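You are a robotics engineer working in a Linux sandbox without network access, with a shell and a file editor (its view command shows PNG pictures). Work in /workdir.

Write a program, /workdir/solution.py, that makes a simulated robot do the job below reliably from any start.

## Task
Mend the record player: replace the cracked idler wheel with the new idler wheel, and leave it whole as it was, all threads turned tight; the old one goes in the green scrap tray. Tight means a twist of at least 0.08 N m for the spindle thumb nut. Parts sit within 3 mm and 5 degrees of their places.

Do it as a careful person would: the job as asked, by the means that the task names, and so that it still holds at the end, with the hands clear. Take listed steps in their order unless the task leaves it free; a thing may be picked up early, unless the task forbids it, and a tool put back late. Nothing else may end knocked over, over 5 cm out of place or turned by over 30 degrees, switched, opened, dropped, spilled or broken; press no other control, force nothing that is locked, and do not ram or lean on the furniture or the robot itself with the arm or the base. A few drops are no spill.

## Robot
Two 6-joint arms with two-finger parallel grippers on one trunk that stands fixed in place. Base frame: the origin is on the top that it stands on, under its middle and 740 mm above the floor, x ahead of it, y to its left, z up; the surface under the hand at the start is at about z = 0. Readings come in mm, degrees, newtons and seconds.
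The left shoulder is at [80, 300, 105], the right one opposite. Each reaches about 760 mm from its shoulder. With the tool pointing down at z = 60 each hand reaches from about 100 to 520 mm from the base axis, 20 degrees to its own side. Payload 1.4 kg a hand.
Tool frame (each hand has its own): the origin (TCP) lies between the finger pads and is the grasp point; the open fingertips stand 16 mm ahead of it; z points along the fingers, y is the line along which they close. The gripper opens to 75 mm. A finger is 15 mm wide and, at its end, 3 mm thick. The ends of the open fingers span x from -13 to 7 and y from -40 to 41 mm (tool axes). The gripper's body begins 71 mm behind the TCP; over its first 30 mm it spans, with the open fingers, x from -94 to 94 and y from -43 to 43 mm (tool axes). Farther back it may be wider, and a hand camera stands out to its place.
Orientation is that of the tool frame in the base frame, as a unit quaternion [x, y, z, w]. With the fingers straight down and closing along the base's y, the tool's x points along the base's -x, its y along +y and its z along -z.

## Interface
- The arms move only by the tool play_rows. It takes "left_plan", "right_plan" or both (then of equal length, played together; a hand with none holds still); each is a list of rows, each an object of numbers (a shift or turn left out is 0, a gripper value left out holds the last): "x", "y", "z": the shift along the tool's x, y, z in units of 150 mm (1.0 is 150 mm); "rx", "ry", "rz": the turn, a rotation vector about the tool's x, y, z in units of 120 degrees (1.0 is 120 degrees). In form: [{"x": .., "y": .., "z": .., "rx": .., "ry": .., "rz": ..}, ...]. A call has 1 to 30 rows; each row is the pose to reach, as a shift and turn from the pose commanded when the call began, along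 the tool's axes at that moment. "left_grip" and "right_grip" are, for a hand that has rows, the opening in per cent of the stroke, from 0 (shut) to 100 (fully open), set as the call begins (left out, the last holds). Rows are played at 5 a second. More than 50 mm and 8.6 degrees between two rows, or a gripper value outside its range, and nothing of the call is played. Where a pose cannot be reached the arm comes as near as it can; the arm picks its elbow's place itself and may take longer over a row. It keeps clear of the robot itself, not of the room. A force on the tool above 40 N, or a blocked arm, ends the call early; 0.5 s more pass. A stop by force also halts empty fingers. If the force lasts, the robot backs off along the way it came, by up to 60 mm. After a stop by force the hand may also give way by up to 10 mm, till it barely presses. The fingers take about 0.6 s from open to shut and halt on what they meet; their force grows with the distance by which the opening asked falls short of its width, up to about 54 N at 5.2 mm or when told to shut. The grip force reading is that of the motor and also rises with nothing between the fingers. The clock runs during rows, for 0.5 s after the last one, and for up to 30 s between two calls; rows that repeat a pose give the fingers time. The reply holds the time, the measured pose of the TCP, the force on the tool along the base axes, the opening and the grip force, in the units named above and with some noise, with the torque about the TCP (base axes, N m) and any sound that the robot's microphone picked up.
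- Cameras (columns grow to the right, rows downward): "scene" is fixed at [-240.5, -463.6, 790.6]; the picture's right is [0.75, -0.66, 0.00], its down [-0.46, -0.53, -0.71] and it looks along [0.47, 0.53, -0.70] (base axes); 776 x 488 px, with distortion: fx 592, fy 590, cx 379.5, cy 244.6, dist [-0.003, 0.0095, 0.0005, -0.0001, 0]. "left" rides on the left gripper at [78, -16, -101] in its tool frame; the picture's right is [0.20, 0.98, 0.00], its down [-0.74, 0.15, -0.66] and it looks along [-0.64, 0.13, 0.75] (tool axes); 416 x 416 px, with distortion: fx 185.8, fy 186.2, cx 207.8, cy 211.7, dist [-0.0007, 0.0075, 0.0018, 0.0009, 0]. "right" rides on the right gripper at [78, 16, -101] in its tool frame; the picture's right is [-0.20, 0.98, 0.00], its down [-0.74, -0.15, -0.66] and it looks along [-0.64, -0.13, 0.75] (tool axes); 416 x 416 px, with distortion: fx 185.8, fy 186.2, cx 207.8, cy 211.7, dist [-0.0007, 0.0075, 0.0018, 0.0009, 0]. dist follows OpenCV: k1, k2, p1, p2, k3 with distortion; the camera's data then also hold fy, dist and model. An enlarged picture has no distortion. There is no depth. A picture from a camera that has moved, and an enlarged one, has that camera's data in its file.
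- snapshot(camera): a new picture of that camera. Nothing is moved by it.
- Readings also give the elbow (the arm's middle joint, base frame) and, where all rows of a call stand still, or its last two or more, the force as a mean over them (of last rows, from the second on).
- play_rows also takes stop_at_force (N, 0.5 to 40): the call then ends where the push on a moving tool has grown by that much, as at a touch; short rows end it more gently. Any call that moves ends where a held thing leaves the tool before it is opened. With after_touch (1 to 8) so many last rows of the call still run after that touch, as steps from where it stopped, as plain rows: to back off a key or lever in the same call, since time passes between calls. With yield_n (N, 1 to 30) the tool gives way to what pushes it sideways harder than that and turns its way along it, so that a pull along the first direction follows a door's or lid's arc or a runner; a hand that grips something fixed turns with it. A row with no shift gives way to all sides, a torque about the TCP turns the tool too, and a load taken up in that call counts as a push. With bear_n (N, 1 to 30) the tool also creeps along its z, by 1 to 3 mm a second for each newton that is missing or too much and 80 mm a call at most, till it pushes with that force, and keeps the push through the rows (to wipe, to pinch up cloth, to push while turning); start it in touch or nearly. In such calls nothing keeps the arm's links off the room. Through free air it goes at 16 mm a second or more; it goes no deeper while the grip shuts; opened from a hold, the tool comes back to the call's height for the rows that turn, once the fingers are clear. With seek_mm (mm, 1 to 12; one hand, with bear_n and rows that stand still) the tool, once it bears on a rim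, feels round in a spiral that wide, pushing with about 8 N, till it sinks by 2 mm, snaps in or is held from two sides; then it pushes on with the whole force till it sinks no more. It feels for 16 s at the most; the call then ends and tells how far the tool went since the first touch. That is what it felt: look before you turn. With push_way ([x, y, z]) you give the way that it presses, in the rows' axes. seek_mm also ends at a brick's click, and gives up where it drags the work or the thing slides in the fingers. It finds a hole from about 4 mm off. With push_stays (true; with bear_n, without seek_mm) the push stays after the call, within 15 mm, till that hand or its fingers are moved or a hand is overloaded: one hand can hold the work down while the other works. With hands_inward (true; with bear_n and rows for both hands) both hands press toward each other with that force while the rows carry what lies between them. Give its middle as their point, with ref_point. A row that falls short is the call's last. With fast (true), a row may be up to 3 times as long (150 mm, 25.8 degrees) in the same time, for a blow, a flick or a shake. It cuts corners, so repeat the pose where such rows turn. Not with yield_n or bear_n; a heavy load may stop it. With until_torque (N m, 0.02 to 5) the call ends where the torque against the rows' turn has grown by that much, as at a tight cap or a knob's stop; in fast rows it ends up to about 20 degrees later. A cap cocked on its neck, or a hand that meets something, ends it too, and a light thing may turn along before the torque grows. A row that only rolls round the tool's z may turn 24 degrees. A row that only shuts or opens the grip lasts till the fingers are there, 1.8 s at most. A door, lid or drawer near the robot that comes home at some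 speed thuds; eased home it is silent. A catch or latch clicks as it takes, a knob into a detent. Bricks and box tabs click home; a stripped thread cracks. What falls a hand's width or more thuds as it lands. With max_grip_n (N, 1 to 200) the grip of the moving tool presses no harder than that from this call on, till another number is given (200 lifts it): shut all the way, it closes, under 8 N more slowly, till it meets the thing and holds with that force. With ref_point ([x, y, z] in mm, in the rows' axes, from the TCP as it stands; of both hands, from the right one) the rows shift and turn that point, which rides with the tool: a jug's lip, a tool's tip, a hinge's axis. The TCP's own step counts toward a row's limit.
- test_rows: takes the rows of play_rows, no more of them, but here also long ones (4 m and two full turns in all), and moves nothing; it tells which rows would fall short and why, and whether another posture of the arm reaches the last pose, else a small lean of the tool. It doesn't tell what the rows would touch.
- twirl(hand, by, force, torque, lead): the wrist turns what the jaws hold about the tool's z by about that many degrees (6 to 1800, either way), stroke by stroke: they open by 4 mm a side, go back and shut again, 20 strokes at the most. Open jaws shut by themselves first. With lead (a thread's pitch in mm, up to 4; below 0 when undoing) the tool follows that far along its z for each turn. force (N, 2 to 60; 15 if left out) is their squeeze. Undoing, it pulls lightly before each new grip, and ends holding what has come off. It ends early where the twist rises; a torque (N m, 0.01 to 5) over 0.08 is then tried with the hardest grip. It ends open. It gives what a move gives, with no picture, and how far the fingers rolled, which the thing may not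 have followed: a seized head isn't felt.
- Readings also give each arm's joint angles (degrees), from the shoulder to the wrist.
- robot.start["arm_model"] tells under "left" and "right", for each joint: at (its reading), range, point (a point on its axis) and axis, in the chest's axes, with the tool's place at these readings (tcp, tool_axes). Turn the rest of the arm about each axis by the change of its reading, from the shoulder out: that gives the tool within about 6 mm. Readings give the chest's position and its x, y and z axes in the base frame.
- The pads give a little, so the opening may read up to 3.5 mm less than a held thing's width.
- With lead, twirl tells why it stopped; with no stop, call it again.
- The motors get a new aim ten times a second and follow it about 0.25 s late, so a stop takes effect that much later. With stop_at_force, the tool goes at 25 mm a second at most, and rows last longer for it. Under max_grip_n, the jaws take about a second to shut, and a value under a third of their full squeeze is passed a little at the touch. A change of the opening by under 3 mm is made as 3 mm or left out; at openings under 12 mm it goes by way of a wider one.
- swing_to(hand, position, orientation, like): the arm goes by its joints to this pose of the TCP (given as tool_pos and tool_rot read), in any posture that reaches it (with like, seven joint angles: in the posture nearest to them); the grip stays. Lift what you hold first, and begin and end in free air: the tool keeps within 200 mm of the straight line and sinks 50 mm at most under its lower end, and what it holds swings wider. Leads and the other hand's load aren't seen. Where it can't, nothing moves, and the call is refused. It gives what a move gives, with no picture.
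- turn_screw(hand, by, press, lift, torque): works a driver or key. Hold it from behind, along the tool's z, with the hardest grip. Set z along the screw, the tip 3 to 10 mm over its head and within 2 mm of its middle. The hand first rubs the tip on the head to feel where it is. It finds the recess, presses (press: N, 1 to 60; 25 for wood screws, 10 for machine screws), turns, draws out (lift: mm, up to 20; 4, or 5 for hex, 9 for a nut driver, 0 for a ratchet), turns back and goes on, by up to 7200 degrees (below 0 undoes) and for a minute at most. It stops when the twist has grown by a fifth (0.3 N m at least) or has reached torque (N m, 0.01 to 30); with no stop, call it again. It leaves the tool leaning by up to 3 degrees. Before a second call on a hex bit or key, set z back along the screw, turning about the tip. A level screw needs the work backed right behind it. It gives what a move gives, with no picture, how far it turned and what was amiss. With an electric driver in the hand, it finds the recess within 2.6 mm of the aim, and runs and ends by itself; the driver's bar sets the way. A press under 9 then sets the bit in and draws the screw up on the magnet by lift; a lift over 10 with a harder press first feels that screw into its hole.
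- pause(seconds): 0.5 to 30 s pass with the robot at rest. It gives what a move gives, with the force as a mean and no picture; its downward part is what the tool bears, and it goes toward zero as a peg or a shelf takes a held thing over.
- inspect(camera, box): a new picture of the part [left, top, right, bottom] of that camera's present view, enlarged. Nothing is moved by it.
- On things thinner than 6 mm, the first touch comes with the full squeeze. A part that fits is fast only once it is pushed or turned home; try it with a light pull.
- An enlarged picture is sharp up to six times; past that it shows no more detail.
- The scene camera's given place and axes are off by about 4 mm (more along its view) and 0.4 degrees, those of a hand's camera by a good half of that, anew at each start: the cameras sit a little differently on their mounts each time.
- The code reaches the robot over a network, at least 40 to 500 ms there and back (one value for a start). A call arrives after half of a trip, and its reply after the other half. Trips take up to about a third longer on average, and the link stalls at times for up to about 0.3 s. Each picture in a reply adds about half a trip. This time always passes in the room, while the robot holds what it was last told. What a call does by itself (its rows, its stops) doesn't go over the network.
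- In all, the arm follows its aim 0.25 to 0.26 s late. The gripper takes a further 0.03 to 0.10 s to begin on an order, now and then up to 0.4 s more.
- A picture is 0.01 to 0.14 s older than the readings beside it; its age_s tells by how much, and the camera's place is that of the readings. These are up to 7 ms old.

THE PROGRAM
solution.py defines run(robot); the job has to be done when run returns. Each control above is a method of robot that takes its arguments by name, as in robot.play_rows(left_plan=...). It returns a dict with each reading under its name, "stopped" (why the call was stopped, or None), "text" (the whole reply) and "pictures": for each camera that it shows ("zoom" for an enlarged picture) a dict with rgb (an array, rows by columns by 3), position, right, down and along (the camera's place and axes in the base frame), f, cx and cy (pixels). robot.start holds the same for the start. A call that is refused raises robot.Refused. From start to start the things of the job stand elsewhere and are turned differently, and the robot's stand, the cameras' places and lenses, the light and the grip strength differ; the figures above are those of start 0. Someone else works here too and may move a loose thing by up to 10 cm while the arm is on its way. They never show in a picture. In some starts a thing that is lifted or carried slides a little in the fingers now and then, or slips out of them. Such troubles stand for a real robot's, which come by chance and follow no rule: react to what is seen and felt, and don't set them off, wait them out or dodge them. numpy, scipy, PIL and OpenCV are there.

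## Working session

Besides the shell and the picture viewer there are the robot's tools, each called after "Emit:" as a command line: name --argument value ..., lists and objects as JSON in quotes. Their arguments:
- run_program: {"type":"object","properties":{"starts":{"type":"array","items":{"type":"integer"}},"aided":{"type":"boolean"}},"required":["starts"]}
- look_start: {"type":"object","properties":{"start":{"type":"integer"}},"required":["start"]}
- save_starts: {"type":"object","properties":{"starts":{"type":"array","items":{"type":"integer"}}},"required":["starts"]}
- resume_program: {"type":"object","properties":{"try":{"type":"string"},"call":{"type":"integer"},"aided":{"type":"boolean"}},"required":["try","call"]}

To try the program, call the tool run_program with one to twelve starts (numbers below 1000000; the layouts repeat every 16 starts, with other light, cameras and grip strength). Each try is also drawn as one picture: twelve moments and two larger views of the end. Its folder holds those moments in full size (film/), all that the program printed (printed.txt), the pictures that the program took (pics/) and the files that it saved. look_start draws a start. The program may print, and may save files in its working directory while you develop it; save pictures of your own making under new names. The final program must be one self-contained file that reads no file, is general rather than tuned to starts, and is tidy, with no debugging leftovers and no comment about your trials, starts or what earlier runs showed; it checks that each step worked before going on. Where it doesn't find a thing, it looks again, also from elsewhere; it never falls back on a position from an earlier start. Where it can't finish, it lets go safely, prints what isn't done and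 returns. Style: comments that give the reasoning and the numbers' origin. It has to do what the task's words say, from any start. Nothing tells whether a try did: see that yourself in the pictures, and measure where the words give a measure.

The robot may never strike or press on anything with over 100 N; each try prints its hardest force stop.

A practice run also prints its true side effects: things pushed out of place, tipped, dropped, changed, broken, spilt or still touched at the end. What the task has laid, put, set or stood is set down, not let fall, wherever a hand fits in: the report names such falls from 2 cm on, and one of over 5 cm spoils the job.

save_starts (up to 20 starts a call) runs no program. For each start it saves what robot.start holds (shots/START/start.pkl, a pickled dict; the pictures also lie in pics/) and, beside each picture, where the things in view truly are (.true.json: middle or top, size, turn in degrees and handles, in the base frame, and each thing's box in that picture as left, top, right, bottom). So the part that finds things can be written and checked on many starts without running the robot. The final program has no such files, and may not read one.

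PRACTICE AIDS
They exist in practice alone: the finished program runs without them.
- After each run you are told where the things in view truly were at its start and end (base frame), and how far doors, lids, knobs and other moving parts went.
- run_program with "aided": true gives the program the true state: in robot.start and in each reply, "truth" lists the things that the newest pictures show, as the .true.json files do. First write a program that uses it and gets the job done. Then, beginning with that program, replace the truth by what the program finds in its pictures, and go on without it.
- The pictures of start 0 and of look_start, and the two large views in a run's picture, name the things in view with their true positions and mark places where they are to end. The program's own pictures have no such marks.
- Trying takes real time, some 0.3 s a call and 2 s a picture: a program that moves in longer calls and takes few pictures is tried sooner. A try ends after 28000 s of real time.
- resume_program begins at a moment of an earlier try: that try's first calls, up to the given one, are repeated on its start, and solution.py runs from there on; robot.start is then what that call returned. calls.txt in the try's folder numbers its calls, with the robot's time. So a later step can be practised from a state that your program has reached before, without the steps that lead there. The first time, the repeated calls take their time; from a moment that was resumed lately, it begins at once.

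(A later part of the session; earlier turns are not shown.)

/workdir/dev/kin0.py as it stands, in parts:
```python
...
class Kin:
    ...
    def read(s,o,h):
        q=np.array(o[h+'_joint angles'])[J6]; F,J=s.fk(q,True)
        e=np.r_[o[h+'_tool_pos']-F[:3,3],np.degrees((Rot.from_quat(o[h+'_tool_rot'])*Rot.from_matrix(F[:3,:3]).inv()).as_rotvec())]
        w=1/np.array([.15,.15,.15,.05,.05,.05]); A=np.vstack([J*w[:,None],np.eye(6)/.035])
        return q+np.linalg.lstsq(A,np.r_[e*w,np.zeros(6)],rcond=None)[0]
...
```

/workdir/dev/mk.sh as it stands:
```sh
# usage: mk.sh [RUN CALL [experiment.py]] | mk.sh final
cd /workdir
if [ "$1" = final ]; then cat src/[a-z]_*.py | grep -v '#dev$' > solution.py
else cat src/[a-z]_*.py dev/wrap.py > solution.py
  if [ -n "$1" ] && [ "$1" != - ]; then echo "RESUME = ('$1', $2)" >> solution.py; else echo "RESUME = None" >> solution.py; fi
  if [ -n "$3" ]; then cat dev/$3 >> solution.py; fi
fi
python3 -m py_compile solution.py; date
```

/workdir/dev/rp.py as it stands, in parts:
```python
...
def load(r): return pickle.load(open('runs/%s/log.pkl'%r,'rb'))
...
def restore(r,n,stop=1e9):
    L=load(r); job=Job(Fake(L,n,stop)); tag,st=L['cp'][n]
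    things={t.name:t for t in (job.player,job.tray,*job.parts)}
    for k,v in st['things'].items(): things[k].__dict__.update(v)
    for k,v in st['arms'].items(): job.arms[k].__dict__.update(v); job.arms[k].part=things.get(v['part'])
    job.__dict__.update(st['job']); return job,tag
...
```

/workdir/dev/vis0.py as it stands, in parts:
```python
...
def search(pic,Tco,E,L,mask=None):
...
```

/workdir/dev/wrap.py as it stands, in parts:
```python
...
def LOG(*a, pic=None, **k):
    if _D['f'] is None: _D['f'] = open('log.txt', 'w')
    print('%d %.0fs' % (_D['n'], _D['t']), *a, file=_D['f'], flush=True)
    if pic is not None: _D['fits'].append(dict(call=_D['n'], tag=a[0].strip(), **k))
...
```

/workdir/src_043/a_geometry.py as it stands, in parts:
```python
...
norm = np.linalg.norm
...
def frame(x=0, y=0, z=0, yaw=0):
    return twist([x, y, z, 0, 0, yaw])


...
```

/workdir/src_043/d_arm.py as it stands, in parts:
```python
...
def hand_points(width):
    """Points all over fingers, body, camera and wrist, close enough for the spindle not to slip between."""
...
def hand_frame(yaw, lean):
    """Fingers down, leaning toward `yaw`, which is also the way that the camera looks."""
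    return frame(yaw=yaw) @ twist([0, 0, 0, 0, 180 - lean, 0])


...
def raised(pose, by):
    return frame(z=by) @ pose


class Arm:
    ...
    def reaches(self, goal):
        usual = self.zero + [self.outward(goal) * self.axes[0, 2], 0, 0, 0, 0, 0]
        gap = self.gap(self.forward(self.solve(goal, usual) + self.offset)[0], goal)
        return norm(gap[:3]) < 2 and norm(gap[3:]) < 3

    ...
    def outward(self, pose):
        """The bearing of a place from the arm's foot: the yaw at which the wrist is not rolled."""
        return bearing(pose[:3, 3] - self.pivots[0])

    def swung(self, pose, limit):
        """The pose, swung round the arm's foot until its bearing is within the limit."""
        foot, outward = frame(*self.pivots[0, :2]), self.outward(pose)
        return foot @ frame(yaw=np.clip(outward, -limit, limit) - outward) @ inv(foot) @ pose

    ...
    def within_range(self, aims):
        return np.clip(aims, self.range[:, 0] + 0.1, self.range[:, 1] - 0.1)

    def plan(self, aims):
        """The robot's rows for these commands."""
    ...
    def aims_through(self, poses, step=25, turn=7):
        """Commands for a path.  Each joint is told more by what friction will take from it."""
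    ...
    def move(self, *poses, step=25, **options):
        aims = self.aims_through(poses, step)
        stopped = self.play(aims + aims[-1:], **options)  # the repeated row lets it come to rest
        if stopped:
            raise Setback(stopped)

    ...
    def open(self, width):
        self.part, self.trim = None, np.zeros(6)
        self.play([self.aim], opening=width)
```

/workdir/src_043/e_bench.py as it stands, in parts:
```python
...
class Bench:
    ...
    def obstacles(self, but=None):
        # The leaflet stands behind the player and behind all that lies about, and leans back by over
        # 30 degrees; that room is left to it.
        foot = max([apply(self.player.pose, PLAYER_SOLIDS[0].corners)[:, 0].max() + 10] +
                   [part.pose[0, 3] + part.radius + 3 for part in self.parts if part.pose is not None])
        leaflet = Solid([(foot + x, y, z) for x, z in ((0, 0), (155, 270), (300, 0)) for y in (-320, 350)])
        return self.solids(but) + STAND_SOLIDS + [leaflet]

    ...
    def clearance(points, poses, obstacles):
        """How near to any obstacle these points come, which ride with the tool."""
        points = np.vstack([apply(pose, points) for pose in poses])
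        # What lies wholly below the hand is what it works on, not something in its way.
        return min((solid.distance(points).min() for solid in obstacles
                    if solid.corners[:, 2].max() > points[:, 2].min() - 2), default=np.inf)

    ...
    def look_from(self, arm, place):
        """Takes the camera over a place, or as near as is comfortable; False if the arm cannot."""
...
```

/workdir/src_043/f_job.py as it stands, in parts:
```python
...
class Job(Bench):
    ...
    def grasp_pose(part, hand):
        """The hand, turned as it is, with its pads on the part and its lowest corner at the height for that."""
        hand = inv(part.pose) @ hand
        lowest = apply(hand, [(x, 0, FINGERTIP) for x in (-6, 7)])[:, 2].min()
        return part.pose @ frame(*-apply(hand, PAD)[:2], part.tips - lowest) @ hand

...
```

```bash
cd /workdir && grep -n '#dev' src/*.py | cut -c1-220; python3 - <<'E'
import pickle,glob
s=pickle.load(open(sorted(glob.glob('shots/*/start.pkl'))[0],'rb'))
import numpy as np
np.set_printoptions(suppress=True,precision=2)
for k,v in s['arm_model']['right'].items(): print(k,v)
E
```

```text
src/e_bench.py:127:                    LOG("  turn %.0f slope %.0f" % (arm.roll(pose), 180 - slope(pose)), "room %.1f" % -_, margin) #dev
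src/e_bench.py:182:        LOG("  player", arm.side, "share %.2f %.2f" % (share, deck), untwist(inv(arm.mount) @ guess @ inv(seen) @ arm.mount), pic=picture, T=seen, mount=arm.mount, w=arm.width, state=[p.mounted for p i
src/e_bench.py:245:                LOG("survey", solved.x, "worst %.1f" % np.abs(solved.fun).max()) #dev
src/e_bench.py:285:        LOG("  measure", thing.name, thing.tilt or "", "share %.2f" % share, arm.gap(guess, pose), pic=picture, T=seen, mount=arm.mount, w=arm.width, name=thing.name, tilt=thing.tilt, guess=guess, view
src/e_bench.py:321:        LOG("spindle", self.nut.pin) #dev
src/e_bench.py:329:            LOG("  hold", (inv(arm.hold))[:3, 3], "slope %.1f" % slope(pose)) #dev
src/e_bench.py:341:        LOG("  scene", thing.name, [(p[:3, 3].round(), round(float(s), 2)) for p, s in found]) #dev
src/e_bench.py:364:        LOG("  find", thing.name, place, [(p[:3, 3].round(), round(float(s), 2)) for p, s in found]) #dev
src/e_bench.py:371:            LOG("  aslant", [(p[:3, 3].round(), round(slope(p)), round(float(s), 2)) for p, s in aslant[:1]]) #dev
src/e_bench.py:405:        LOG("  top? %.2f %.3f" % (share, np.abs(np.diff(shade, 2)).mean() / 2)) #dev
src/e_bench.py:441:                LOG("  found", thing.name, thing.pose[:3, 3], "slope %.1f" % (slope(thing.pose) + thing.tilt)) #dev
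src/f_job.py:39:        LOG("shut", part.name, arm.width) #dev
src/f_job.py:63:            LOG("reach", gap) #dev
src/f_job.py:77:        LOG("  hold", (inv(arm.hold))[:3, 3]) #dev
src/f_job.py:103:        LOG("tip", lean, part.tilt, (arm.hold @ part.posture)[:3, 2], own[:3, 2]) #dev
src/f_job.py:120:            LOG("lifted %.1f of %.1f" % (self.height_of_load(arm) - height, rise)) #dev
src/f_job.py:148:            LOG("press %.1f" % depth, "behind %.1f" % behind, "load z %.1f" % self.height_of_load(arm), arm.reply.get("heard"), arm.reply[arm.side + "_wrist_force"]) #dev
src/f_job.py:210:                LOG("align", gap) #dev
src/f_job.py:215:            LOG("entered %.1f" % (part.entry - self.height_of_load(arm)), arm.gap(arm.pose @ arm.hold, at(0) @ arm.hold)[[0, 1, 3, 4]]) #dev
src/f_job.py:251:        LOG("seated %.1f" % (part.pose[2, 3] - part.seat), arm.heard) #dev
src/f_job.py:272:            LOG("at nut z %.2f" % self.nut.pose[2, 3], gap) #dev
src/f_job.py:294:            LOG("pull %.1f" % (arm.pose[2, 3] - before[2, 3]), arm.reply["left_wrist_force"]) #dev
src/f_job.py:324:            LOG("stroke", stopped, "roll %.0f" % arm.roll(arm.pose), "twist %.2f" % arm.reply["left_wrist_torque"][2], arm.width) #dev
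src/f_job.py:350:            LOG("mount", untwist(inv(inv(arm.lens.pose) @ arm.forward(Arm(self.robot, arm.side).joints)[0]) @ arm.mount)) #dev
src/f_job.py:395:            CHECKPOINT(self, "nut entered") #dev
src/f_job.py:400:        LOG("nut ends at %.2f" % self.nut.pose[2, 3], tight) #dev
src/f_job.py:449:                LOG("SETBACK", setback) #dev
src/f_job.py:478:            if done < FIRST[0]: continue #dev
src/f_job.py:479:            CHECKPOINT(self, done) #dev
at [0.39, 25.99, 0.0, 73.6, 81.58, 89.42, 0.86]
range [[-148.0, 173.0], [-88.0, 118.0], [0.0, 0.0], [2.0, 175.0], [-88.0, 88.0], [2.0, 178.0], [-118.0, 118.0]]
point [[60.0, -300.0, -40.9], [80.0, -299.8, 0.0], [80.0, -299.8, 0.0], [195.7, -299.0, 237.3], [447.2, -297.3, 255.7], [485.2, -297.1, 180.9], [445.0, -297.0, 146.4]]
axis [[0.0, 0.0, 1.0], [-0.0069, 1.0, 0.0], [0.0, 0.0, 0.0], [-0.0069, 1.0, 0.0], [-0.0069, 1.0, 0.0], [-0.9998, -0.0069, 0.0203], [-0.0204, 0.01, -0.9997]]
slides [False, False, False, False, False, False, False]
tcp [398.4, -295.3, 16.4]
tool_axes [[-0.9998, 0.0081, 0.0204], [0.0083, 0.9999, 0.0098], [-0.0204, 0.01, -0.9997]]
```

```bash
cd /workdir && ls runs/044_start126 | head; python3 - <<'E'
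import glob,re,os,json
import numpy as np
true={11:(53,-152),12:(129,-124),13:(135,-194),14:(109,-171),15:(166,-204),0:(135,-215),1:(36,-159),2:(61,-89),3:(139,-185),4:(152,-244),5:(143,-203),6:(157,-227)}
for l in (7,8,9):
    for f in glob.glob('shots/%d/**/*.true.json'%l,recursive=True):
        d=json.load(open(f))
        for t in (d if isinstance(d,list) else d.get('things',[])):
            if 'new idler' in t.get('name',''): true[l]=tuple(t['middle'][:2])
print(true)
n=0;m=0
for r in sorted(glob.glob('runs/0[1-4]*/log.txt')):
    s=int(re.search(r'start(\d+)',r).group(1)); txt=open(r).read()
    f=re.findall(r'found new wheel \[\s*([-\d.]+)\s+([-\d.]+)',txt)
    if not f or s%16 not in true: continue
    n+=1
    p=np.array(f,float); d=np.linalg.norm(p-true[s%16],axis=1)
    if d.max()>20: m+=1; print(r.split('/')[1],true[s%16],p.round().tolist()[:4])
print(n,m)
E
```

```text
calls.txt
film
film.png
log.pkl
log.txt
pics
printed.txt
solution.pyTraceback (most recent call last):
  File "<stdin>", line 8, in <module>
KeyError: 'middle'
```

```bash
cd /workdir && head -c 600 $(find shots/7 -name '*.true.json' | head -1); echo; python3 - <<'E'
import glob,re,os,json
import numpy as np
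true={11:(53,-152),12:(129,-124),13:(135,-194),14:(109,-171),15:(166,-204),0:(135,-215),1:(36,-159),2:(61,-89),3:(139,-185),4:(152,-244),5:(143,-203),6:(157,-227)}
for l in (7,8,9):
    for f in glob.glob('shots/%d/**/*.true.json'%l,recursive=True):
        d=json.load(open(f))
        for t in (d if isinstance(d,list) else d.get('things',[])):
            if 'new idler' in json.dumps(t): 
                v=[v for k,v in t.items() if 'middle' in k]
                true[l]=tuple(v[0][:2])
print(true)
n=0;m=0
for r in sorted(glob.glob('runs/0[1-4]*/log.txt')):
    s=int(re.search(r'start(\d+)',r).group(1)); txt=open(r).read()
    f=re.findall(r'found new wheel \[\s*([-\d.]+)\s+([-\d.]+)',txt)
    if not f or s%16 not in true: continue
    n+=1
    p=np.array(f,float); d=np.linalg.norm(p-true[s%16],axis=1)
    if d.max()>20: m+=1; print(r.split('/')[1],true[s%16],p.round().tolist()[:4])
print(n,m)
E
```

```text
{"time_s": 0.0, "things": [{"name": "portable record player", "centre": [248.0, 51.0, 56.0], "size": [250.0, 200.0, 112.0], "yaw": -76.0, "tilt": 0, "foot_top_z": [0.0, 112.0], "box": [165, 248, 365, 436]}, {"name": "new idler wheel", "centre": [70.0, -85.0, 5.0], "size": [40.0, 40.0, 10.0], "yaw": -66.0, "tilt": 0, "foot_top_z": [0.0, 10.0], "box": [406, 338, 432, 362]}, {"name": "turntable platter", "centre": [245.0, 83.0, 82.0], "size": [157.0, 157.0, 40.0], "yaw": -76.0, "tilt": 0, "foot_top_z": [62.0, 102.0], "box": [197, 288, 308, 386]}, {"name": "spindle thumb nut", "centre": [245.0, 83Traceback (most recent call last):
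  File "<stdin>", line 10, in <module>
IndexError: list index out of range
```

```bash
cd /workdir && python3 - <<'E'
import glob,re,os,json
import numpy as np
true={11:(53,-152),12:(129,-124),13:(135,-194),14:(109,-171),15:(166,-204),0:(135,-215),1:(36,-159),2:(61,-89),3:(139,-185),4:(152,-244),5:(143,-203),6:(157,-227)}
for l in (7,8,9):
    for f in glob.glob('shots/%d/**/*.true.json'%l,recursive=True):
        for t in json.load(open(f))['things']:
            if 'new idler' in t['name']: true[l]=tuple(t['centre'][:2])
print(true)
n=0;m=0
for r in sorted(glob.glob('runs/0[1-4]*/log.txt')):
    s=int(re.search(r'start(\d+)',r).group(1)); txt=open(r).read()
    f=re.findall(r'found new wheel \[\s*([-\d.]+)\s+([-\d.]+)',txt)
    if not f or s%16 not in true: continue
    n+=1
    p=np.array(f,float); d=np.linalg.norm(p-true[s%16],axis=1)
    if d.max()>20: m+=1; print(r.split('/')[1],true[s%16],p.round().tolist()[:4])
print(n,m)
E
```

```text
{11: (53, -152), 12: (129, -124), 13: (135, -194), 14: (109, -171), 15: (166, -204), 0: (135, -215), 1: (36, -159), 2: (61, -89), 3: (139, -185), 4: (152, -244), 5: (143, -203), 6: (157, -227), 7: (70.0, -85.0), 8: (48.0, -115.0), 9: (142.0, -203.0)}
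028_start64 (135, -215) [[118.0, -221.0], [179.0, -217.0]]
028_start65 (36, -159) [[32.0, -162.0], [110.0, -161.0], [124.0, -116.0]]
028_start67 (139, -185) [[131.0, -191.0], [155.0, -106.0], [156.0, -105.0]]
028_start70 (157, -227) [[143.0, -228.0], [147.0, -208.0], [219.0, -110.0], [221.0, -111.0]]
029_start100 (152, -244) [[154.0, -245.0], [161.0, -129.0]]
029_start101 (143, -203) [[135.0, -209.0], [148.0, -130.0]]
029_start102 (157, -227) [[146.0, -228.0], [149.0, -297.0], [140.0, -134.0]]
029_start103 (70.0, -85.0) [[68.0, -88.0], [167.0, -155.0]]
029_start104 (48.0, -115.0) [[34.0, -118.0], [149.0, -142.0]]
029_start105 (142.0, -203.0) [[143.0, -210.0], [154.0, -132.0]]
029_start107 (53, -152) [[68.0, -158.0], [68.0, -158.0], [171.0, -140.0]]
029_start112 (135, -215) [[119.0, -220.0], [150.0, -129.0]]
030_start113 (36, -159) [[34.0, -162.0], [144.0, -132.0]]
030_start116 (152, -244) [[153.0, -246.0], [152.0, -129.0]]
030_start117 (143, -203) [[134.0, -209.0], [148.0, -132.0]]
030_start118 (157, -227) [[147.0, -228.0], [139.0, -133.0]]
030_start119 (70.0, -85.0) [[67.0, -89.0], [170.0, -149.0]]
030_start120 (48.0, -115.0) [[34.0, -118.0], [153.0, -139.0]]
030_start121 (142.0, -203.0) [[144.0, -210.0], [152.0, -134.0]]
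030_start123 (53, -152) [[66.0, -156.0], [68.0, -155.0], [170.0, -136.0]]
030_start125 (135, -194) [[124.0, -199.0], [163.0, -275.0], [158.0, -148.0]]
036_start64 (135, -215) [[120.0, -221.0], [151.0, -128.0]]
036_start71 (70.0, -85.0) [[68.0, -88.0], [168.0, -154.0], [208.0, -22.0], [212.0, -22.0]]
044_start126 (109, -171) [[123.0, -176.0], [176.0, -238.0], [164.0, -131.0]]
044_start128 (135, -215) [[120.0, -220.0], [151.0, -130.0]]
044_start129 (36, -159) [[34.0, -163.0], [144.0, -135.0]]
044_start132 (152, -244) [[156.0, -247.0], [154.0, -131.0]]
044_start133 (143, -203) [[135.0, -208.0], [153.0, -126.0]]
044_start134 (157, -227) [[143.0, -229.0], [139.0, -132.0]]
044_start135 (70.0, -85.0) [[67.0, -89.0], [164.0, -158.0]]
044_start136 (48.0, -115.0) [[34.0, -119.0], [155.0, -140.0]]
044_start137 (142.0, -203.0) [[145.0, -211.0], [154.0, -130.0]]
46 32
```

```bash
cd /workdir && cat dev/hd.py dev/rp.py | head -60; cat dev/x7.py | head -40; grep CHECKPOINT runs/044_start126/log.txt; grep -n "turn \|found new\|SETBACK" runs/029_start102/log.txt | sed -n 1,30p
```

```text
import sys,pickle,os
os.chdir('/workdir')
exec(open('dev/lib0.py').read()); exec(open('dev/vis0.py').read())
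exec(open('dev/kin0.py').read().replace("open('log.txt','w') if __name__!='__main__' else None","None"))
def load(r): return pickle.load(open('runs/%s/log.pkl'%r,'rb'))
def zp(L,i): return Pic(L[i][2]['pictures']['zoom'])
def cfit(p,Tco,c,r,z,W,sign,a0=0,a1=360,free='xyz',Ls=(8,5,3,3)):
    v=np.array([c[0],c[1],z,r],float); idx=['xyzr'.index(k) for k in free]
    mk=lambda v: Edges([e_circ(v[:2],v[3],v[2],W,sign,90,0,a0,a1)])
    for L in Ls:
        o=search(p,Tco,mk(v),L); res=lambda v:((p.pix(ap(Tco,mk(v).P))-o[0])*o[1]).sum(1)
        for it in range(4):
            r_=res(v); J=np.stack([(res(v+np.eye(4)[k]*.01)-r_)/.01 for k in idx],1); w=o[2]/(1+(r_/(L/3 if it==0 else .7))**2)
            v[idx]-=np.linalg.solve(J.T@(J*w[:,None])+1e-4*np.eye(len(idx)),J.T@(w*r_))
    return v,int(((abs(res(v))<1)&(o[2]>0)).sum())
# offline replay: exec this, then job=replay(RUN[,checkpoint call]) ; recorded replies are fed in order
import os,pickle,glob,sys,traceback,copy; os.chdir('/workdir')
for _f in sorted(glob.glob('src/[a-z]_*.py')): exec(compile(open(_f).read(),_f,'exec'))
np.set_printoptions(precision=2,suppress=True,linewidth=200)
def load(r): return pickle.load(open('runs/%s/log.pkl'%r,'rb'))
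FIRST=[0]
class End(Exception): pass
_S=dict(n=0,quiet=False)
def LOG(*a,pic=None,**k):
    if not _S['quiet']: print(_S['n'],*a)
def CHECKPOINT(job,tag): pass
class Fake:
    class Refused(Exception): pass
    def __init__(s,L,n,stop): s.L=L; s.start=L['calls'][0][2]; _S['n']=n; s.stop=stop
    def __getattr__(s,name):
        def call(**k):
            _S['n']+=1; n=_S['n']
            if n>=len(s.L['calls']) or n>s.stop or s.L['calls'][n][0]!=name: raise End(n,name)
            return s.L['calls'][n][2]
        return call
def restore(r,n,stop=1e9):
    L=load(r); job=Job(Fake(L,n,stop)); tag,st=L['cp'][n]
    things={t.name:t for t in (job.player,job.tray,*job.parts)}
    for k,v in st['things'].items(): things[k].__dict__.update(v)
    for k,v in st['arms'].items(): job.arms[k].__dict__.update(v); job.arms[k].part=things.get(v['part'])
    job.__dict__.update(st['job']); return job,tag
def replay(r,n=0,stop=1e9):
    job,tag=restore(r,n,stop)
    FIRST[0]=tag
    try: job.mend()
    except End as e: print('end',e)
    except (Setback,Trouble) as e: print('failed',e)
    return job
# injected slips: each carry of a part in WHICH slips with chance P
WHICH=dict(platter=.7)
_rng=None; _left=[3]
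_play=Arm.play; _travel=Bench.travel; _in=[False]
def _trav(self,arm,goal,opening=None):
    global _rng
    if _rng is None: _rng=np.random.default_rng(int(abs(self.robot.start['left_tool_pos'][2]*1000+self.robot.start['right_tool_pos'][1]*77)))
    if arm.part and _left[0]>0 and norm((goal-arm.pose)[:2,3])>40 and _rng.random()<WHICH.get(arm.part.name,0):
        _left[0]-=1
        aims=arm.aims_through(self.way(arm,goal,0)); u=_rng.uniform(.05,.95)*(len(aims)-1); k=int(u); part=arm.part
        arm.play(aims[:k+1]+[aims[k]+(u-k)*(aims[k+1]-aims[k])])
        LOG("INJECT",part.name,(arm.pose@arm.hold)[:3,3]); arm.part=None
        arm.play([arm.aim]+aims[k+1:k+3],opening=part.width+10); arm.play([arm.aim],opening=0)
        part.pose=frame(*(arm.pose@arm.hold)[:3,3]); arm.trim=np.zeros(6)
        o=self.robot.snapshot(camera='scene')
        LOG("  truth",[(t['centre'],t['tilt']) for t in o.get('truth',[]) if part.name.split()[-1] in t['name'] and part.name.split()[0] in t['name']])
        raise Setback("injected slip")
    _travel(self,arm,goal,opening)
Bench.travel=_trav
def _run(robot):
    job=Job(robot); job.get_ready(); job.persist(job.survey,None); left=job.arms['left']
    job.persist(job.remove_nut,left); CHECKPOINT(job,3); EXPERIMENT(job,3)
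def EXPERIMENT(job,tag):
    left=job.arms['left']
    for k in range(2):
        _left[0]=2; job.persist(job.remove_platter,left); LOG("=== removed")
        _left[0]=2; job.persist(job.fit_platter,left); LOG("=== fitted")
    job.withdraw(); print("done")
0 0s === CHECKPOINT 0
6 5s === CHECKPOINT 1
23 43s === CHECKPOINT 2
108 178s === CHECKPOINT 3
135 209s === CHECKPOINT 4
161 235s === CHECKPOINT 5
200 280s === CHECKPOINT 6
293 370s === CHECKPOINT 7
343 418s === CHECKPOINT 8
378 456s === CHECKPOINT 9
410 490s === CHECKPOINT nut entered
526 640s === CHECKPOINT 10
6:8 5s   turn 0 slope 0 room 12.0 10
13:16 24s   turn 0 slope 15 room 12.0 10
75:101 165s   turn 100 slope 0 room 10.3 10
80:109 176s   turn -0 slope 6 room 12.0 10
93:123 193s   turn 0 slope 6 room 12.0 10
98:131 205s   turn 0 slope 0 room 12.0 10
112:145 219s   turn -40 slope 0 room 11.3 10
119:156 234s   turn 0 slope 0 room 12.0 10
123:160 240s   turn 10 slope 10 room 11.8 10
139:177 258s   turn -30 slope 10 room 11.5 10
147:188 270s   turn 0 slope 0 room 12.0 10
154:193 276s   turn 0 slope 0 room 12.0 10
157:196 283s   found new wheel [ 146.06 -227.95    0.  ] slope 0.0
158:209 283s   turn -50 slope 0 room 6.2 10
160:211 294s SETBACK the new wheel is not where it was
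161:216 299s   turn 0 slope 0 room 12.0 10
164:219 302s   found new wheel [ 148.91 -296.95    0.  ] slope 0.0
165:228 302s   turn -28 slope 30 room 0.5 10
178:242 324s   turn -90 slope 30 room -1.4 10
182:250 334s   turn 0 slope 0 room 12.0 10
185:253 339s   found new wheel [ 139.83 -133.54    0.  ] slope 0.0
186:254 339s   turn 101 slope 10 room 10.3 10
195:264 354s   turn 10 slope 10 room 11.8 10
234:299 392s   turn 0 slope 0 room 12.0 10
238:303 396s   turn -40 slope 0 room 11.3 10
251:317 409s   turn -0 slope 0 room 10.1 10
269:333 424s   turn 0 slope 0 room 12.0 10
273:337 429s   turn 0 slope 6 room 12.0 10
282:347 441s   turn -0 slope 6 room 12.0 10
299:363 458s   turn 0 slope 0 room 12.0 10
```

```bash
cd /workdir && cat > dev/x13.py <<'E'
def EXPERIMENT(job,tag):
    arm=job.arms['right']; w=job.new_wheel
    job.look_from(arm,np.array([200,-280,0.]))
    LOG('offset',arm.offset)
    arm.offset=np.zeros(6)
    shown=set()
    for place in [(130,-270),(128,-300),(128,-235)]:
        w.pose=frame(*place,0)
        pts=hand_points(w.opening); obst=job.obstacles(w)
        LOG('place',place)
        for lean in (-38,-30,-20,-10,0,10,20,30,38):
            row=''
            for roll in range(-100,101,20):
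                pose=job.grasp_pose(w,hand_frame(arm.outward(w.pose)+roll,lean))
                room=job.clearance(pts,[pose,raised(pose,25)],obst)
                if not arm.reaches(pose): row+='   .(%3d)'%room; continue
                aims=arm.aims_through([raised(pose,90),pose],step=60,turn=30)[-28:]
                t=job.robot.test_rows(**arm.plan(arm.within_range(aims)))['text']
                ok='fall short' not in t
                last=('row %d'%len(aims)) in t or ('%d '%len(aims)) in t
                if not ok and len(shown)<8: shown.add(t); LOG(len(aims),t[:400].replace('\n',' | '))
                row+='   %s(%3d)'%('Y' if ok else 'n',room)
            LOG('%4d'%lean,row)
E
sh dev/mk.sh 044_start126 200 x13.py
```

```text
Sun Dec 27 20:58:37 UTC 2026
```

Emit:
resume_program --try "044_start126" --call 200

```text
start 126: the program ran to its end; ended at 348 s after 276 calls; force stops 0; side effects: none; picture: runs/046_start126/film.png
truly, at the start (base frame, mm): portable record player middle [235.0, 74.0, 56.0], turned -59.0 degrees; new idler wheel middle [109.0, -171.0, 5.0], turned -93.0 degrees; turntable platter middle [222.0, 103.0, 82.0], turned -59.0 degrees; spindle thumb nut middle [222.0, 103.0, 108.0], turned -59.0 degrees; scrap top [263.0, -175.0, 4.0], turned -90.0 degrees; tent card middle [428.0, -400.0, 25.0], turned -90.0 degrees; green scrap tray middle [263.0, -175.0, 11.0], turned -90.0 degrees; finished oil lamp middle [448.0, -520.0, 111.0], turned -120.0 degrees; shade ring middle [208.0, -390.0, 5.0], turned -70.0 degrees; leaflet middle [507.0, 21.0, 133.0], turned -90.0 degrees; china lamp font middle [178.0, -580.0, 48.0], turned -90.0 degrees; lamp burner middle [81.0, -446.0, 20.0], turned 50.0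 degrees
truly, at the end (base frame, mm): portable record player middle [235.0, 74.0, 56.0], turned -59.0 degrees; new idler wheel middle [109.0, -171.0, 5.0], turned -93.0 degrees; turntable platter middle [237.0, 333.0, 20.0], turned 14.0 degrees; idler clip middle [171.0, 115.0, 63.0], turned -70.0 degrees; spindle thumb nut middle [332.0, 229.0, 6.0], turned -82.0 degrees; cracked idler wheel middle [255.0, -178.0, 9.0], turned -145.0 degrees; scrap top [263.0, -175.0, 4.0], turned -90.0 degrees; shade ring middle [208.0, -390.0, 5.0], turned -70.0 degrees; green scrap tray middle [263.0, -175.0, 11.0], turned -90.0 degrees; lamp burner middle [81.0, -446.0, 20.0], turned 50.0 degrees; tent card middle [428.0, -400.0, 25.0], turned -90.0 degrees; china lamp font middle [178.0, -580.0, 48.0], turned -90.0 degrees; finished oil lamp middle [448.0, -520.0, 111.0], turned -120.0 degrees; leaflet middle [507.0, 21.0, 133.0], turned -90.0 degrees
```

```bash
cd /workdir && cat $(ls -d runs/046*)/log.txt | cut -c1-420
```

```text
201 0s   turn 0 slope 0 room 12.0 10
202 283s offset [ 2.54 -0.23 -0.71 -3.48 -0.11 -1.54]
202 283s place (130, -270)
203 283s 9 right hand would fall short: row 5, 6, 7, 8, 9 (row 5: the arm would meet the robot's body; short by 9.0 mm and 8.0 degrees; no clear posture reaches the last pose from here)
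204 283s 9 right hand would fall short: row 5, 6, 7, 8, 9 (row 5: the arm would meet the robot's body; short by 6.0 mm and 4.0 degrees; no clear posture reaches the last pose from here; it does with the tool turned by [25.0, 17.0, -1.0] degrees about the base axes)
205 283s 9 right hand would fall short: row 6, 7, 8, 9 (row 6: the arm would meet the robot's body; short by 15.0 mm and 9.0 degrees; another posture of the arm reaches the last pose)
206 283s 9 right hand would fall short: row 6, 7, 8, 9 (row 6: the arm would meet the robot's body; short by 6.0 mm and 3.0 degrees; another posture of the arm reaches the last pose)
207 283s 9 right hand would fall short: row 7 (row 7: the arm would meet the robot's body; short by 5.0 mm and 2.0 degrees; another posture of the arm reaches the last pose)
208 283s 9 right hand would fall short: row 8, 9 (row 8: the arm would meet the robot's body; short by 33.0 mm and 7.0 degrees; no clear posture reaches the last pose from here; it does with the tool turned by [-12.0, 6.0, 7.0] degrees about the base axes)
209 283s 9 right hand would fall short: row 7, 8, 9 (row 7: the arm would meet the robot's body; short by 7.0 mm and 4.0 degrees; no clear posture reaches the last pose from here; it does with the tool turned by [-10.0, 11.0, 0.0] degrees about the base axes)
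210 283s 9 right hand would fall short: row 6, 7, 8, 9 (row 6: the arm would meet the robot's body; short by 5.0 mm and 4.0 degrees; no clear posture reaches the last pose from here)
213 283s  -38    n( -6)   n( -5)   n( -1)   n(  7)   n(  0)   n(  0)   n( -3)   n( -5)   n( -6)   n( -7)   n( -7)
224 283s  -30    n( -6)   n( -6)   n( -1)   n(  3)   n( 12)   n(  4)   n( -3)   n( -6)   n( -7)   n( -7)   n( -6)
235 283s  -20    n(-11)   n( -5)   n( -6)   n( -4)   n( -4)   n( -2)   n( -4)   n( -5)   n( -7)   n( -7)   n(-11)
246 283s  -10    n(-13)   n( -5)   n( -6)   n(-18)   n(-15)   n(-15)   n(-15)   n(-18)   n( -7)   n( -7)   n(-13)
257 283s    0    n(-13)   n(-12)   n( -6)   n(-19)   n(-23)   n(-21)   n(-23)   n(-19)   n( -7)   n(-12)   n(-13)
268 283s   10    n(-13)   n(-13)   n(-11)   n(-20)   n(-22)   n(-22)   n(-22)   n(-20)   n(-11)   n(-13)   n(-13)
279 283s   20    n(-13)   n(-13)   n(-22)   n(-22)   n(-20)   n(-26)   n(-20)   n(-22)   n(-22)   n(-13)   n(-13)
288 283s   30    .(-13)   n(-13)   n(-22)   n(-22)   n(-24)   n(-28)   n(-24)   n(-22)   n(-22)   n(-13)   .(-13)
295 283s   38    .(-11)   .(-13)   n(-22)   n(-22)   n(-19)   n(-22)   n(-19)   n(-22)   n(-22)   .(-13)   .(-11)
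295 283s place (128, -300)
306 283s  -38    n( -7)   n( -6)   n( -5)   n( -4)   n(  3)   n( 14)   n(  0)   n( -4)   n( -5)   n( -6)   n( -7)
317 283s  -30    n( -9)   n( -7)   n( -6)   n( -4)   n(  4)   n( 10)   n(  4)   n( -4)   n( -6)   n( -7)   n( -9)
328 283s  -20    n(-16)   n( -7)   n(-10)   n( -9)   n( -4)   n( -4)   n( -4)   n( -9)   n(-10)   n( -7)   n(-16)
339 283s  -10    n(-21)   n( -8)   n(-13)   n(-18)   n(-16)   n(-15)   n(-16)   n(-18)   n(-13)   n( -8)   n(-21)
350 283s    0    n(-21)   n(-20)   n(-13)   n(-27)   n(-25)   n(-29)   n(-25)   n(-27)   n(-13)   n(-20)   n(-21)
361 283s   10    n(-21)   n(-21)   n(-16)   n(-25)   n(-27)   n(-27)   n(-27)   n(-25)   n(-16)   n(-21)   n(-21)
372 283s   20    n(-21)   n(-21)   n(-28)   n(-19)   n(-27)   n(-23)   n(-27)   n(-19)   n(-28)   n(-21)   n(-21)
381 283s   30    .(-19)   n(-21)   n(-28)   n(-27)   n(-19)   n(-23)   n(-19)   n(-27)   n(-28)   n(-21)   .(-19)
383 283s   38    .(-17)   .(-21)   .(-28)   n(-25)   .(-27)   .(-23)   .(-27)   n(-25)   .(-28)   .(-21)   .(-17)
383 283s place (128, -235)
394 283s  -38    n( -5)   n( -2)   n(  0)   n(  1)   Y(  0)   n( -5)   n( -5)   n( -6)   n( -7)   n( -7)   n( -7)
405 283s  -30    n( -6)   n( -2)   n(  5)   n( 12)   Y(  2)   n( -5)   n( -6)   n( -7)   n( -7)   n( -7)   n( -6)
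416 283s  -20    n( -5)   n( -2)   n(  6)   Y(  0)   Y(  2)   n( -5)   n( -5)   n( -7)   n( -7)   n( -7)   n( -5)
427 283s  -10    n( -5)   n( -2)   n(  6)   Y(-11)   n(-11)   n(-11)   n(-11)   n(-11)   n( -7)   n( -7)   n( -5)
438 283s    0    n( -7)   n( -2)   n(  6)   n(-11)   n(-18)   n(-21)   n(-18)   n(-11)   n( -7)   n( -7)   n( -5)
449 283s   10    n( -7)   n( -2)   n(  4)   n(-11)   n(-17)   n(-22)   n(-17)   n(-11)   n( -7)   n( -5)   n( -4)
460 283s   20    n( -7)   n( -2)   n( -4)   n(-10)   n(-16)   n(-27)   n(-16)   n(-10)   n( -7)   n( -5)   n( -1)
469 283s   30    .( -6)   n( -3)   n( -7)   n(-11)   n(-18)   n(-25)   n(-18)   n(-12)   n( -7)   n( -7)   .( -2)
476 283s   38    .( -6)   .( -4)   n( -7)   n(-14)   n(-17)   n(-26)   n(-17)   n(-14)   n( -7)   .( -5)   .( -2)
```

```bash
cd /workdir && cat > dev/t28.py <<'E'
exec(open('/workdir/dev/rp.py').read())
job,tag=restore('044_start126',200)
arm=job.arms['left']; arm.offset=np.zeros(6); w=job.new_wheel
for place in [(130,-270),(128,-300),(130,-330),(20,-165),(-20,-130)]:
    w.pose=frame(*place,0)
    pts=hand_points(w.opening); obst=job.obstacles(w)
    print('place',place,arm.outward(w.pose))
    for lean in (0,10,20,25,30,35,38):
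        row=''
        for roll in range(-100,101,10):
            pose=job.grasp_pose(w,hand_frame(arm.outward(w.pose)+roll,lean))
            room=job.clearance(pts,[pose,raised(pose,25)],obst)
            row+=' %s%3d'%('Y' if arm.reaches(pose) else '.',room)
        print('%4d'%lean,row)
E
python3 dev/t28.py
```

```text
place (130, -270) -82.99873244250468
   0  .-25 .-26 .-21 .-24 .-25 .-27 .-24 .-28 .-25 .-20 .-15 .-12 .-12 .-11 . -3 . -7 .-17 .-22 .-20 .-24 .-18
  10  .-24 .-24 .-21 .-24 .-24 .-26 .-26 .-29 .-26 .-20 .-15 .-12 .-12 .-14 .-15 . -8 .-16 .-25 .-19 .-22 .-18
  20  .-11 .-11 .-11 .-11 .-11 .-11 .-11 .-20 .-23 .-19 .-15 .-12 .-12 .-14 .-18 .-21 .-14 .-27 .-18 .-23 .-20
  25  . -6 . -6 . -2 . -3 . -5 . -6 . -6 .-11 Y-18 Y-18 Y-15 Y-13 Y-12 .-14 .-18 .-25 .-17 .-22 .-20 .-25 .-18
  30  .  0 .  3 .  6 .  1 .  0 . -3 Y -6 Y -7 Y-12 Y-15 Y-14 Y-12 Y-12 Y-14 Y-18 .-25 .-23 .-21 .-18 .-28 .-21
  35  . 10 .  6 .  7 .  2 .  0 Y -3 Y -6 Y -6 Y -6 Y-11 Y-12 Y-12 Y-12 Y-14 Y-18 Y-25 .-26 .-26 .-16 .-22 .-20
  38  . 14 .  6 .  7 .  2 .  0 Y -3 Y -5 Y -5 Y -5 Y -6 Y-11 Y-12 Y-12 Y-14 Y-18 Y-24 .-27 .-27 .-18 .-19 .-18
place (128, -300) -83.53406790106047
   0  .-20 .-18 .-22 .-28 .-25 .-27 .-28 .-26 .-22 .-20 .-21 .-15 .-11 .-15 .-25 .-21 .-21 .-23 .-25 .-21 .-26
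  10  .-21 .-19 .-24 .-27 .-23 .-28 .-29 .-26 .-21 .-20 .-21 .-23 .-20 .-15 .-25 .-19 .-23 .-24 .-24 .-21 .-27
  20  .-11 .-11 .-11 .-15 .-17 .-23 .-27 .-24 .-22 .-20 .-21 .-22 .-27 .-22 .-21 .-21 .-23 .-22 .-22 .-20 .-25
  25  . -6 . -6 . -6 . -8 .-10 .-17 .-25 .-23 .-22 .-20 .-20 .-22 .-27 .-27 .-25 .-19 .-21 .-23 .-25 .-21 .-25
  30  . -1 .  0 . -1 . -1 . -2 . -9 .-18 .-22 .-20 Y-20 Y-20 Y-23 .-27 .-28 .-23 .-23 .-19 .-19 .-21 .-19 .-19
  35  .  8 .  9 .  5 .  1 . -2 . -5 .-11 Y-18 Y-17 Y-18 Y-21 Y-23 Y-27 Y-28 .-23 .-23 .-23 .-20 .-19 .-18 .-23
  38  . 12 . 10 .  0 .  0 . -2 . -5 Y -5 Y-13 Y-18 Y-18 Y-20 Y-23 Y-27 Y-28 Y-25 .-21 .-23 .-22 .-22 .-20 .-25
place (130, -330) -83.6598082540901
   0  .-26 .-21 .-27 .-27 .-22 .-17 .-13 .-12 .-12 . -7 . -7 .-13 .-19 .-24 .-23 .-19 .-21 .-18 .-24 .-23 .-19
  10  .-23 .-21 .-24 .-28 .-22 .-17 .-13 .-12 .-13 .-16 .-11 .-13 .-19 .-25 .-21 .-18 .-22 .-17 .-22 .-24 .-20
  20  .-11 .-11 .-15 .-23 .-20 .-16 .-13 .-12 .-13 .-16 .-21 .-16 .-21 .-24 .-20 .-20 .-26 .-19 .-21 .-22 .-23
  25  . -6 . -6 . -7 .-17 .-18 .-16 .-13 .-12 .-13 .-16 .-22 .-22 .-17 .-24 .-23 .-19 .-22 .-18 .-24 .-23 .-18
  30  .  2 . -1 . -1 . -8 .-15 .-15 .-13 .-12 .-13 .-16 .-22 .-28 .-21 .-19 .-23 .-21 .-28 .-20 .-24 .-19 .-22
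  35  . 12 .  7 .  1 .  0 . -8 .-12 .-12 .-12 .-13 .-16 .-22 .-28 .-23 .-21 .-19 .-20 .-25 .-19 .-20 .-20 .-24
  38  . 14 . 12 .  6 .  2 . -4 .-10 .-11 .-12 .-13 Y-16 Y-21 Y-27 .-21 .-24 .-19 .-18 .-22 .-17 .-19 .-22 .-23
place (20, -165) -94.91656600601003
   0  Y -3 Y -3 Y -2 Y -3 Y -4 Y -3 Y -1 Y -1 Y  0 Y  4 Y  5 Y  9 Y 12 Y  9 Y  6 Y  3 Y -1 Y -1 Y -4 Y -3 Y -2
  10  Y -3 Y -3 Y -3 Y -3 Y -4 Y -3 Y  0 Y  2 Y  2 Y -4 Y  0 Y  3 Y  1 Y -4 Y  0 Y  5 Y  2 Y  0 Y -4 Y -3 Y -2
  20  Y -3 Y -3 Y -3 Y -3 Y -2 Y -1 Y  0 Y  2 Y  0 Y-13 Y-13 Y -8 Y -9 Y-15 Y -8 Y  6 Y  3 Y  0 Y -2 Y -3 Y -2
  25  Y -2 Y -3 Y -3 Y -2 Y -2 Y  0 Y  0 Y  3 Y -4 Y-20 Y-20 Y-20 Y-20 Y-20 Y -8 Y  3 Y  3 Y  0 Y -2 Y -3 Y -2
  30  Y -3 Y -3 Y -3 Y -2 Y -2 Y  0 Y  0 Y  3 Y-11 Y-22 Y-22 Y-20 Y-22 Y-25 Y-16 Y  3 Y  4 Y  0 Y -2 Y -2 Y -2
  35  Y -3 Y -3 Y -3 Y -2 Y -2 Y  0 Y  1 Y  4 Y-11 Y-26 Y-26 Y-26 Y-26 Y-26 Y-20 Y -2 Y  4 Y  0 Y -2 Y -2 Y -2
  38  Y -4 Y -4 Y -3 Y -2 Y -2 Y  0 Y  1 Y  4 Y-11 Y-22 Y-23 Y-23 Y-23 Y-25 Y-21 Y-10 Y  3 Y  0 Y -2 Y -2 Y -2
place (-20, -130) -100.53918372862823
   0  Y 11 Y 17 Y 22 Y 22 Y 25 Y 15 Y  0 Y -9 Y-11 Y-13 Y -9 Y -9 Y -9 Y-13 Y-11 Y  3 Y 20 Y 21 Y 19 Y 21 Y 20
  10  Y 21 Y 22 Y 20 Y 19 Y 20 Y 15 Y  0 Y-17 Y-27 Y-27 Y-27 Y-27 Y-28 Y-26 Y -9 Y  7 Y 20 Y 19 Y 20 Y 21 Y 21
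  20  Y 23 Y 22 Y 20 Y 16 Y 15 Y 12 Y  0 Y-17 Y-23 Y-25 Y-25 Y-23 Y-23 Y-20 Y -6 Y -2 Y  3 Y  6 Y 14 Y 18 Y 23
  25  Y 24 Y 22 Y 20 Y 15 Y 12 Y 10 Y  0 Y-17 Y-27 Y-27 Y-27 Y-27 Y-27 Y-25 Y-18 Y-17 Y -9 Y  0 Y  6 Y 18 Y 24
  30  Y 23 Y 22 Y 20 Y 13 Y 10 Y  8 Y -6 Y-17 Y-26 Y-25 Y-25 Y-25 Y-25 Y-23 Y-23 Y-27 Y-15 Y -8 Y  6 Y 18 Y 25
  35  Y 11 Y 11 Y 20 Y 13 Y  8 Y  5 Y -7 Y-18 Y-27 Y-28 Y-27 Y-27 Y-27 Y-26 Y-23 Y-24 Y-24 Y -8 Y  6 Y 21 Y 25
  38  Y  4 Y  4 Y 19 Y 12 Y  6 Y  5 Y-10 Y-24 Y-24 Y-28 Y-24 Y-24 Y-24 Y-24 Y-24 Y-21 Y-21 Y -8 Y  9 Y 23 Y 26
```

```bash
cd /workdir && cat > dev/x13.py <<'E'
def EXPERIMENT(job,tag):
    arm=job.arms['right']; w=job.new_wheel
    job.look_from(arm,np.array([200,-280,0.]))
    arm.offset=np.zeros(6)
    def ok(pose):
        aims=arm.aims_through([raised(arm.swung(pose,90),0) @ frame(z=-70),pose],step=60,turn=30)[-28:]
        return 'fall short' not in job.robot.test_rows(**arm.plan(arm.within_range(aims)))['text']
    for b in (0,25):
      LOG('bearing',b)
      for lean in (-43,-38,-30,-20):
        row=''
        for roll in (-70,-50,-30,-15,0,15,30,50,70):
            def at(r):
                w.pose=frame(60+r*np.cos(np.radians(b)),-300+r*np.sin(np.radians(b)),0)
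                return job.grasp_pose(w,hand_frame(b+roll,lean))
            lo,hi=50,114
            for _ in range(5):
                m=(lo+hi)/2
                if ok(at(m)): hi=m
                else: lo=m
            row+=' %4d'%hi
        LOG('%4d'%lean,row)
    w.pose=frame(130,-270,0)
    pose=job.grasp_pose(w,hand_frame(arm.outward(w.pose)-20,-38))
    aims=arm.aims_through([pose @ frame(z=-70),pose],step=60,turn=30)[-28:]
    LOG(aims[-1], job.robot.test_rows(**arm.plan(arm.within_range(aims)))['text'][:300])
    arm.move(pose @ frame(z=-70))
    job.robot.snapshot(camera='scene')
    try:
        r=job.robot.swing_to(hand='right',position=(pose[:3,3]+[0,0,5]).tolist(),orientation=Rotation.from_matrix(pose[:3,:3]).as_quat().tolist())
        LOG(r['right_joint angles'],r['right_tool_pos'])
    except job.robot.Refused as e: LOG('refused',e)
    job.robot.inspect(camera='scene',box=[400,100,700,400])
E
sh dev/mk.sh 044_start126 200 x13.py
```

```text
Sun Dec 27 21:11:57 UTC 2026
```

Emit:
resume_program --try "044_start126" --call 200

```text
start 126: the program ran to its end; ended at 368 s after 367 calls; force stops 0; side effects: rp scrap is still touched; picture: runs/047_start126/film.png
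truly, at the start (base frame, mm): portable record player middle [235.0, 74.0, 56.0], turned -59.0 degrees; new idler wheel middle [109.0, -171.0, 5.0], turned -93.0 degrees; turntable platter middle [222.0, 103.0, 82.0], turned -59.0 degrees; spindle thumb nut middle [222.0, 103.0, 108.0], turned -59.0 degrees; scrap top [263.0, -175.0, 4.0], turned -90.0 degrees; tent card middle [428.0, -400.0, 25.0], turned -90.0 degrees; green scrap tray middle [263.0, -175.0, 11.0], turned -90.0 degrees; finished oil lamp middle [448.0, -520.0, 111.0], turned -120.0 degrees; shade ring middle [208.0, -390.0, 5.0], turned -70.0 degrees; leaflet middle [507.0, 21.0, 133.0], turned -90.0 degrees; china lamp font middle [178.0, -580.0, 48.0], turned -90.0 degrees; lamp burner middle [81.0, -446.0, 20.0], turned 50.0 degrees
truly, at the end (base frame, mm): portable record player middle [235.0, 74.0, 56.0], turned -59.0 degrees; new idler wheel middle [109.0, -171.0, 5.0], turned -93.0 degrees; turntable platter middle [237.0, 333.0, 20.0], turned 14.0 degrees; idler clip middle [171.0, 115.0, 63.0], turned -70.0 degrees; spindle thumb nut middle [332.0, 229.0, 6.0], turned -82.0 degrees; cracked idler wheel middle [252.0, -177.0, 9.0], turned -145.0 degrees; scrap top [260.0, -173.0, 4.0], turned -90.0 degrees; shade ring middle [208.0, -390.0, 5.0], turned -70.0 degrees; green scrap tray middle [260.0, -173.0, 11.0], turned -90.0 degrees; lamp burner middle [81.0, -446.0, 20.0], turned 50.0 degrees; china lamp font middle [178.0, -580.0, 48.0], turned -90.0 degrees; tent card middle [428.0, -400.0, 25.0], turned -90.0 degrees; leaflet middle [507.0, 21.0, 133.0], turned -90.0 degrees; finished oil lamp middle [448.0, -520.0, 111.0], turned -120.0 degrees
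```

```bash
cd /workdir && cat $(ls -d runs/047*)/log.txt | cut -c1-420; ls runs/047*/pics | tail -5
```

```text
201 0s   turn 0 slope 0 room 12.0 10
202 283s bearing 0
247 283s  -43    86   68   58   66   74   78   80   90   96
292 283s  -38    86   68   62   72   82   86   88   98   98
337 283s  -30    82   70   66   84   98  104  104  106   96
382 283s  -20   102   72   76  100  114  114  114  114  106
382 283s bearing 25
427 283s  -43    76   56   58   66   74   78   84   98  114
472 283s  -38    78   58   62   72   82   86   88  100  114
517 283s  -30    82   64   68   84  100  104  104  106  114
562 283s  -20   102   72   78  100  114  114  114  114  114
563 283s [ 10.42  15.27 135.32  68.06  85.13   5.98] every row is in reach
565 366s !! snapshot ['taken']
566 368s [9.5, 13.0, 0.0, 132.8, 74.4, 85.5, 4.4] [134.4, -271.2, 38.8]
235_zoom.png
605_scene.json
605_scene.png
607_zoom.json
607_zoom.png
```

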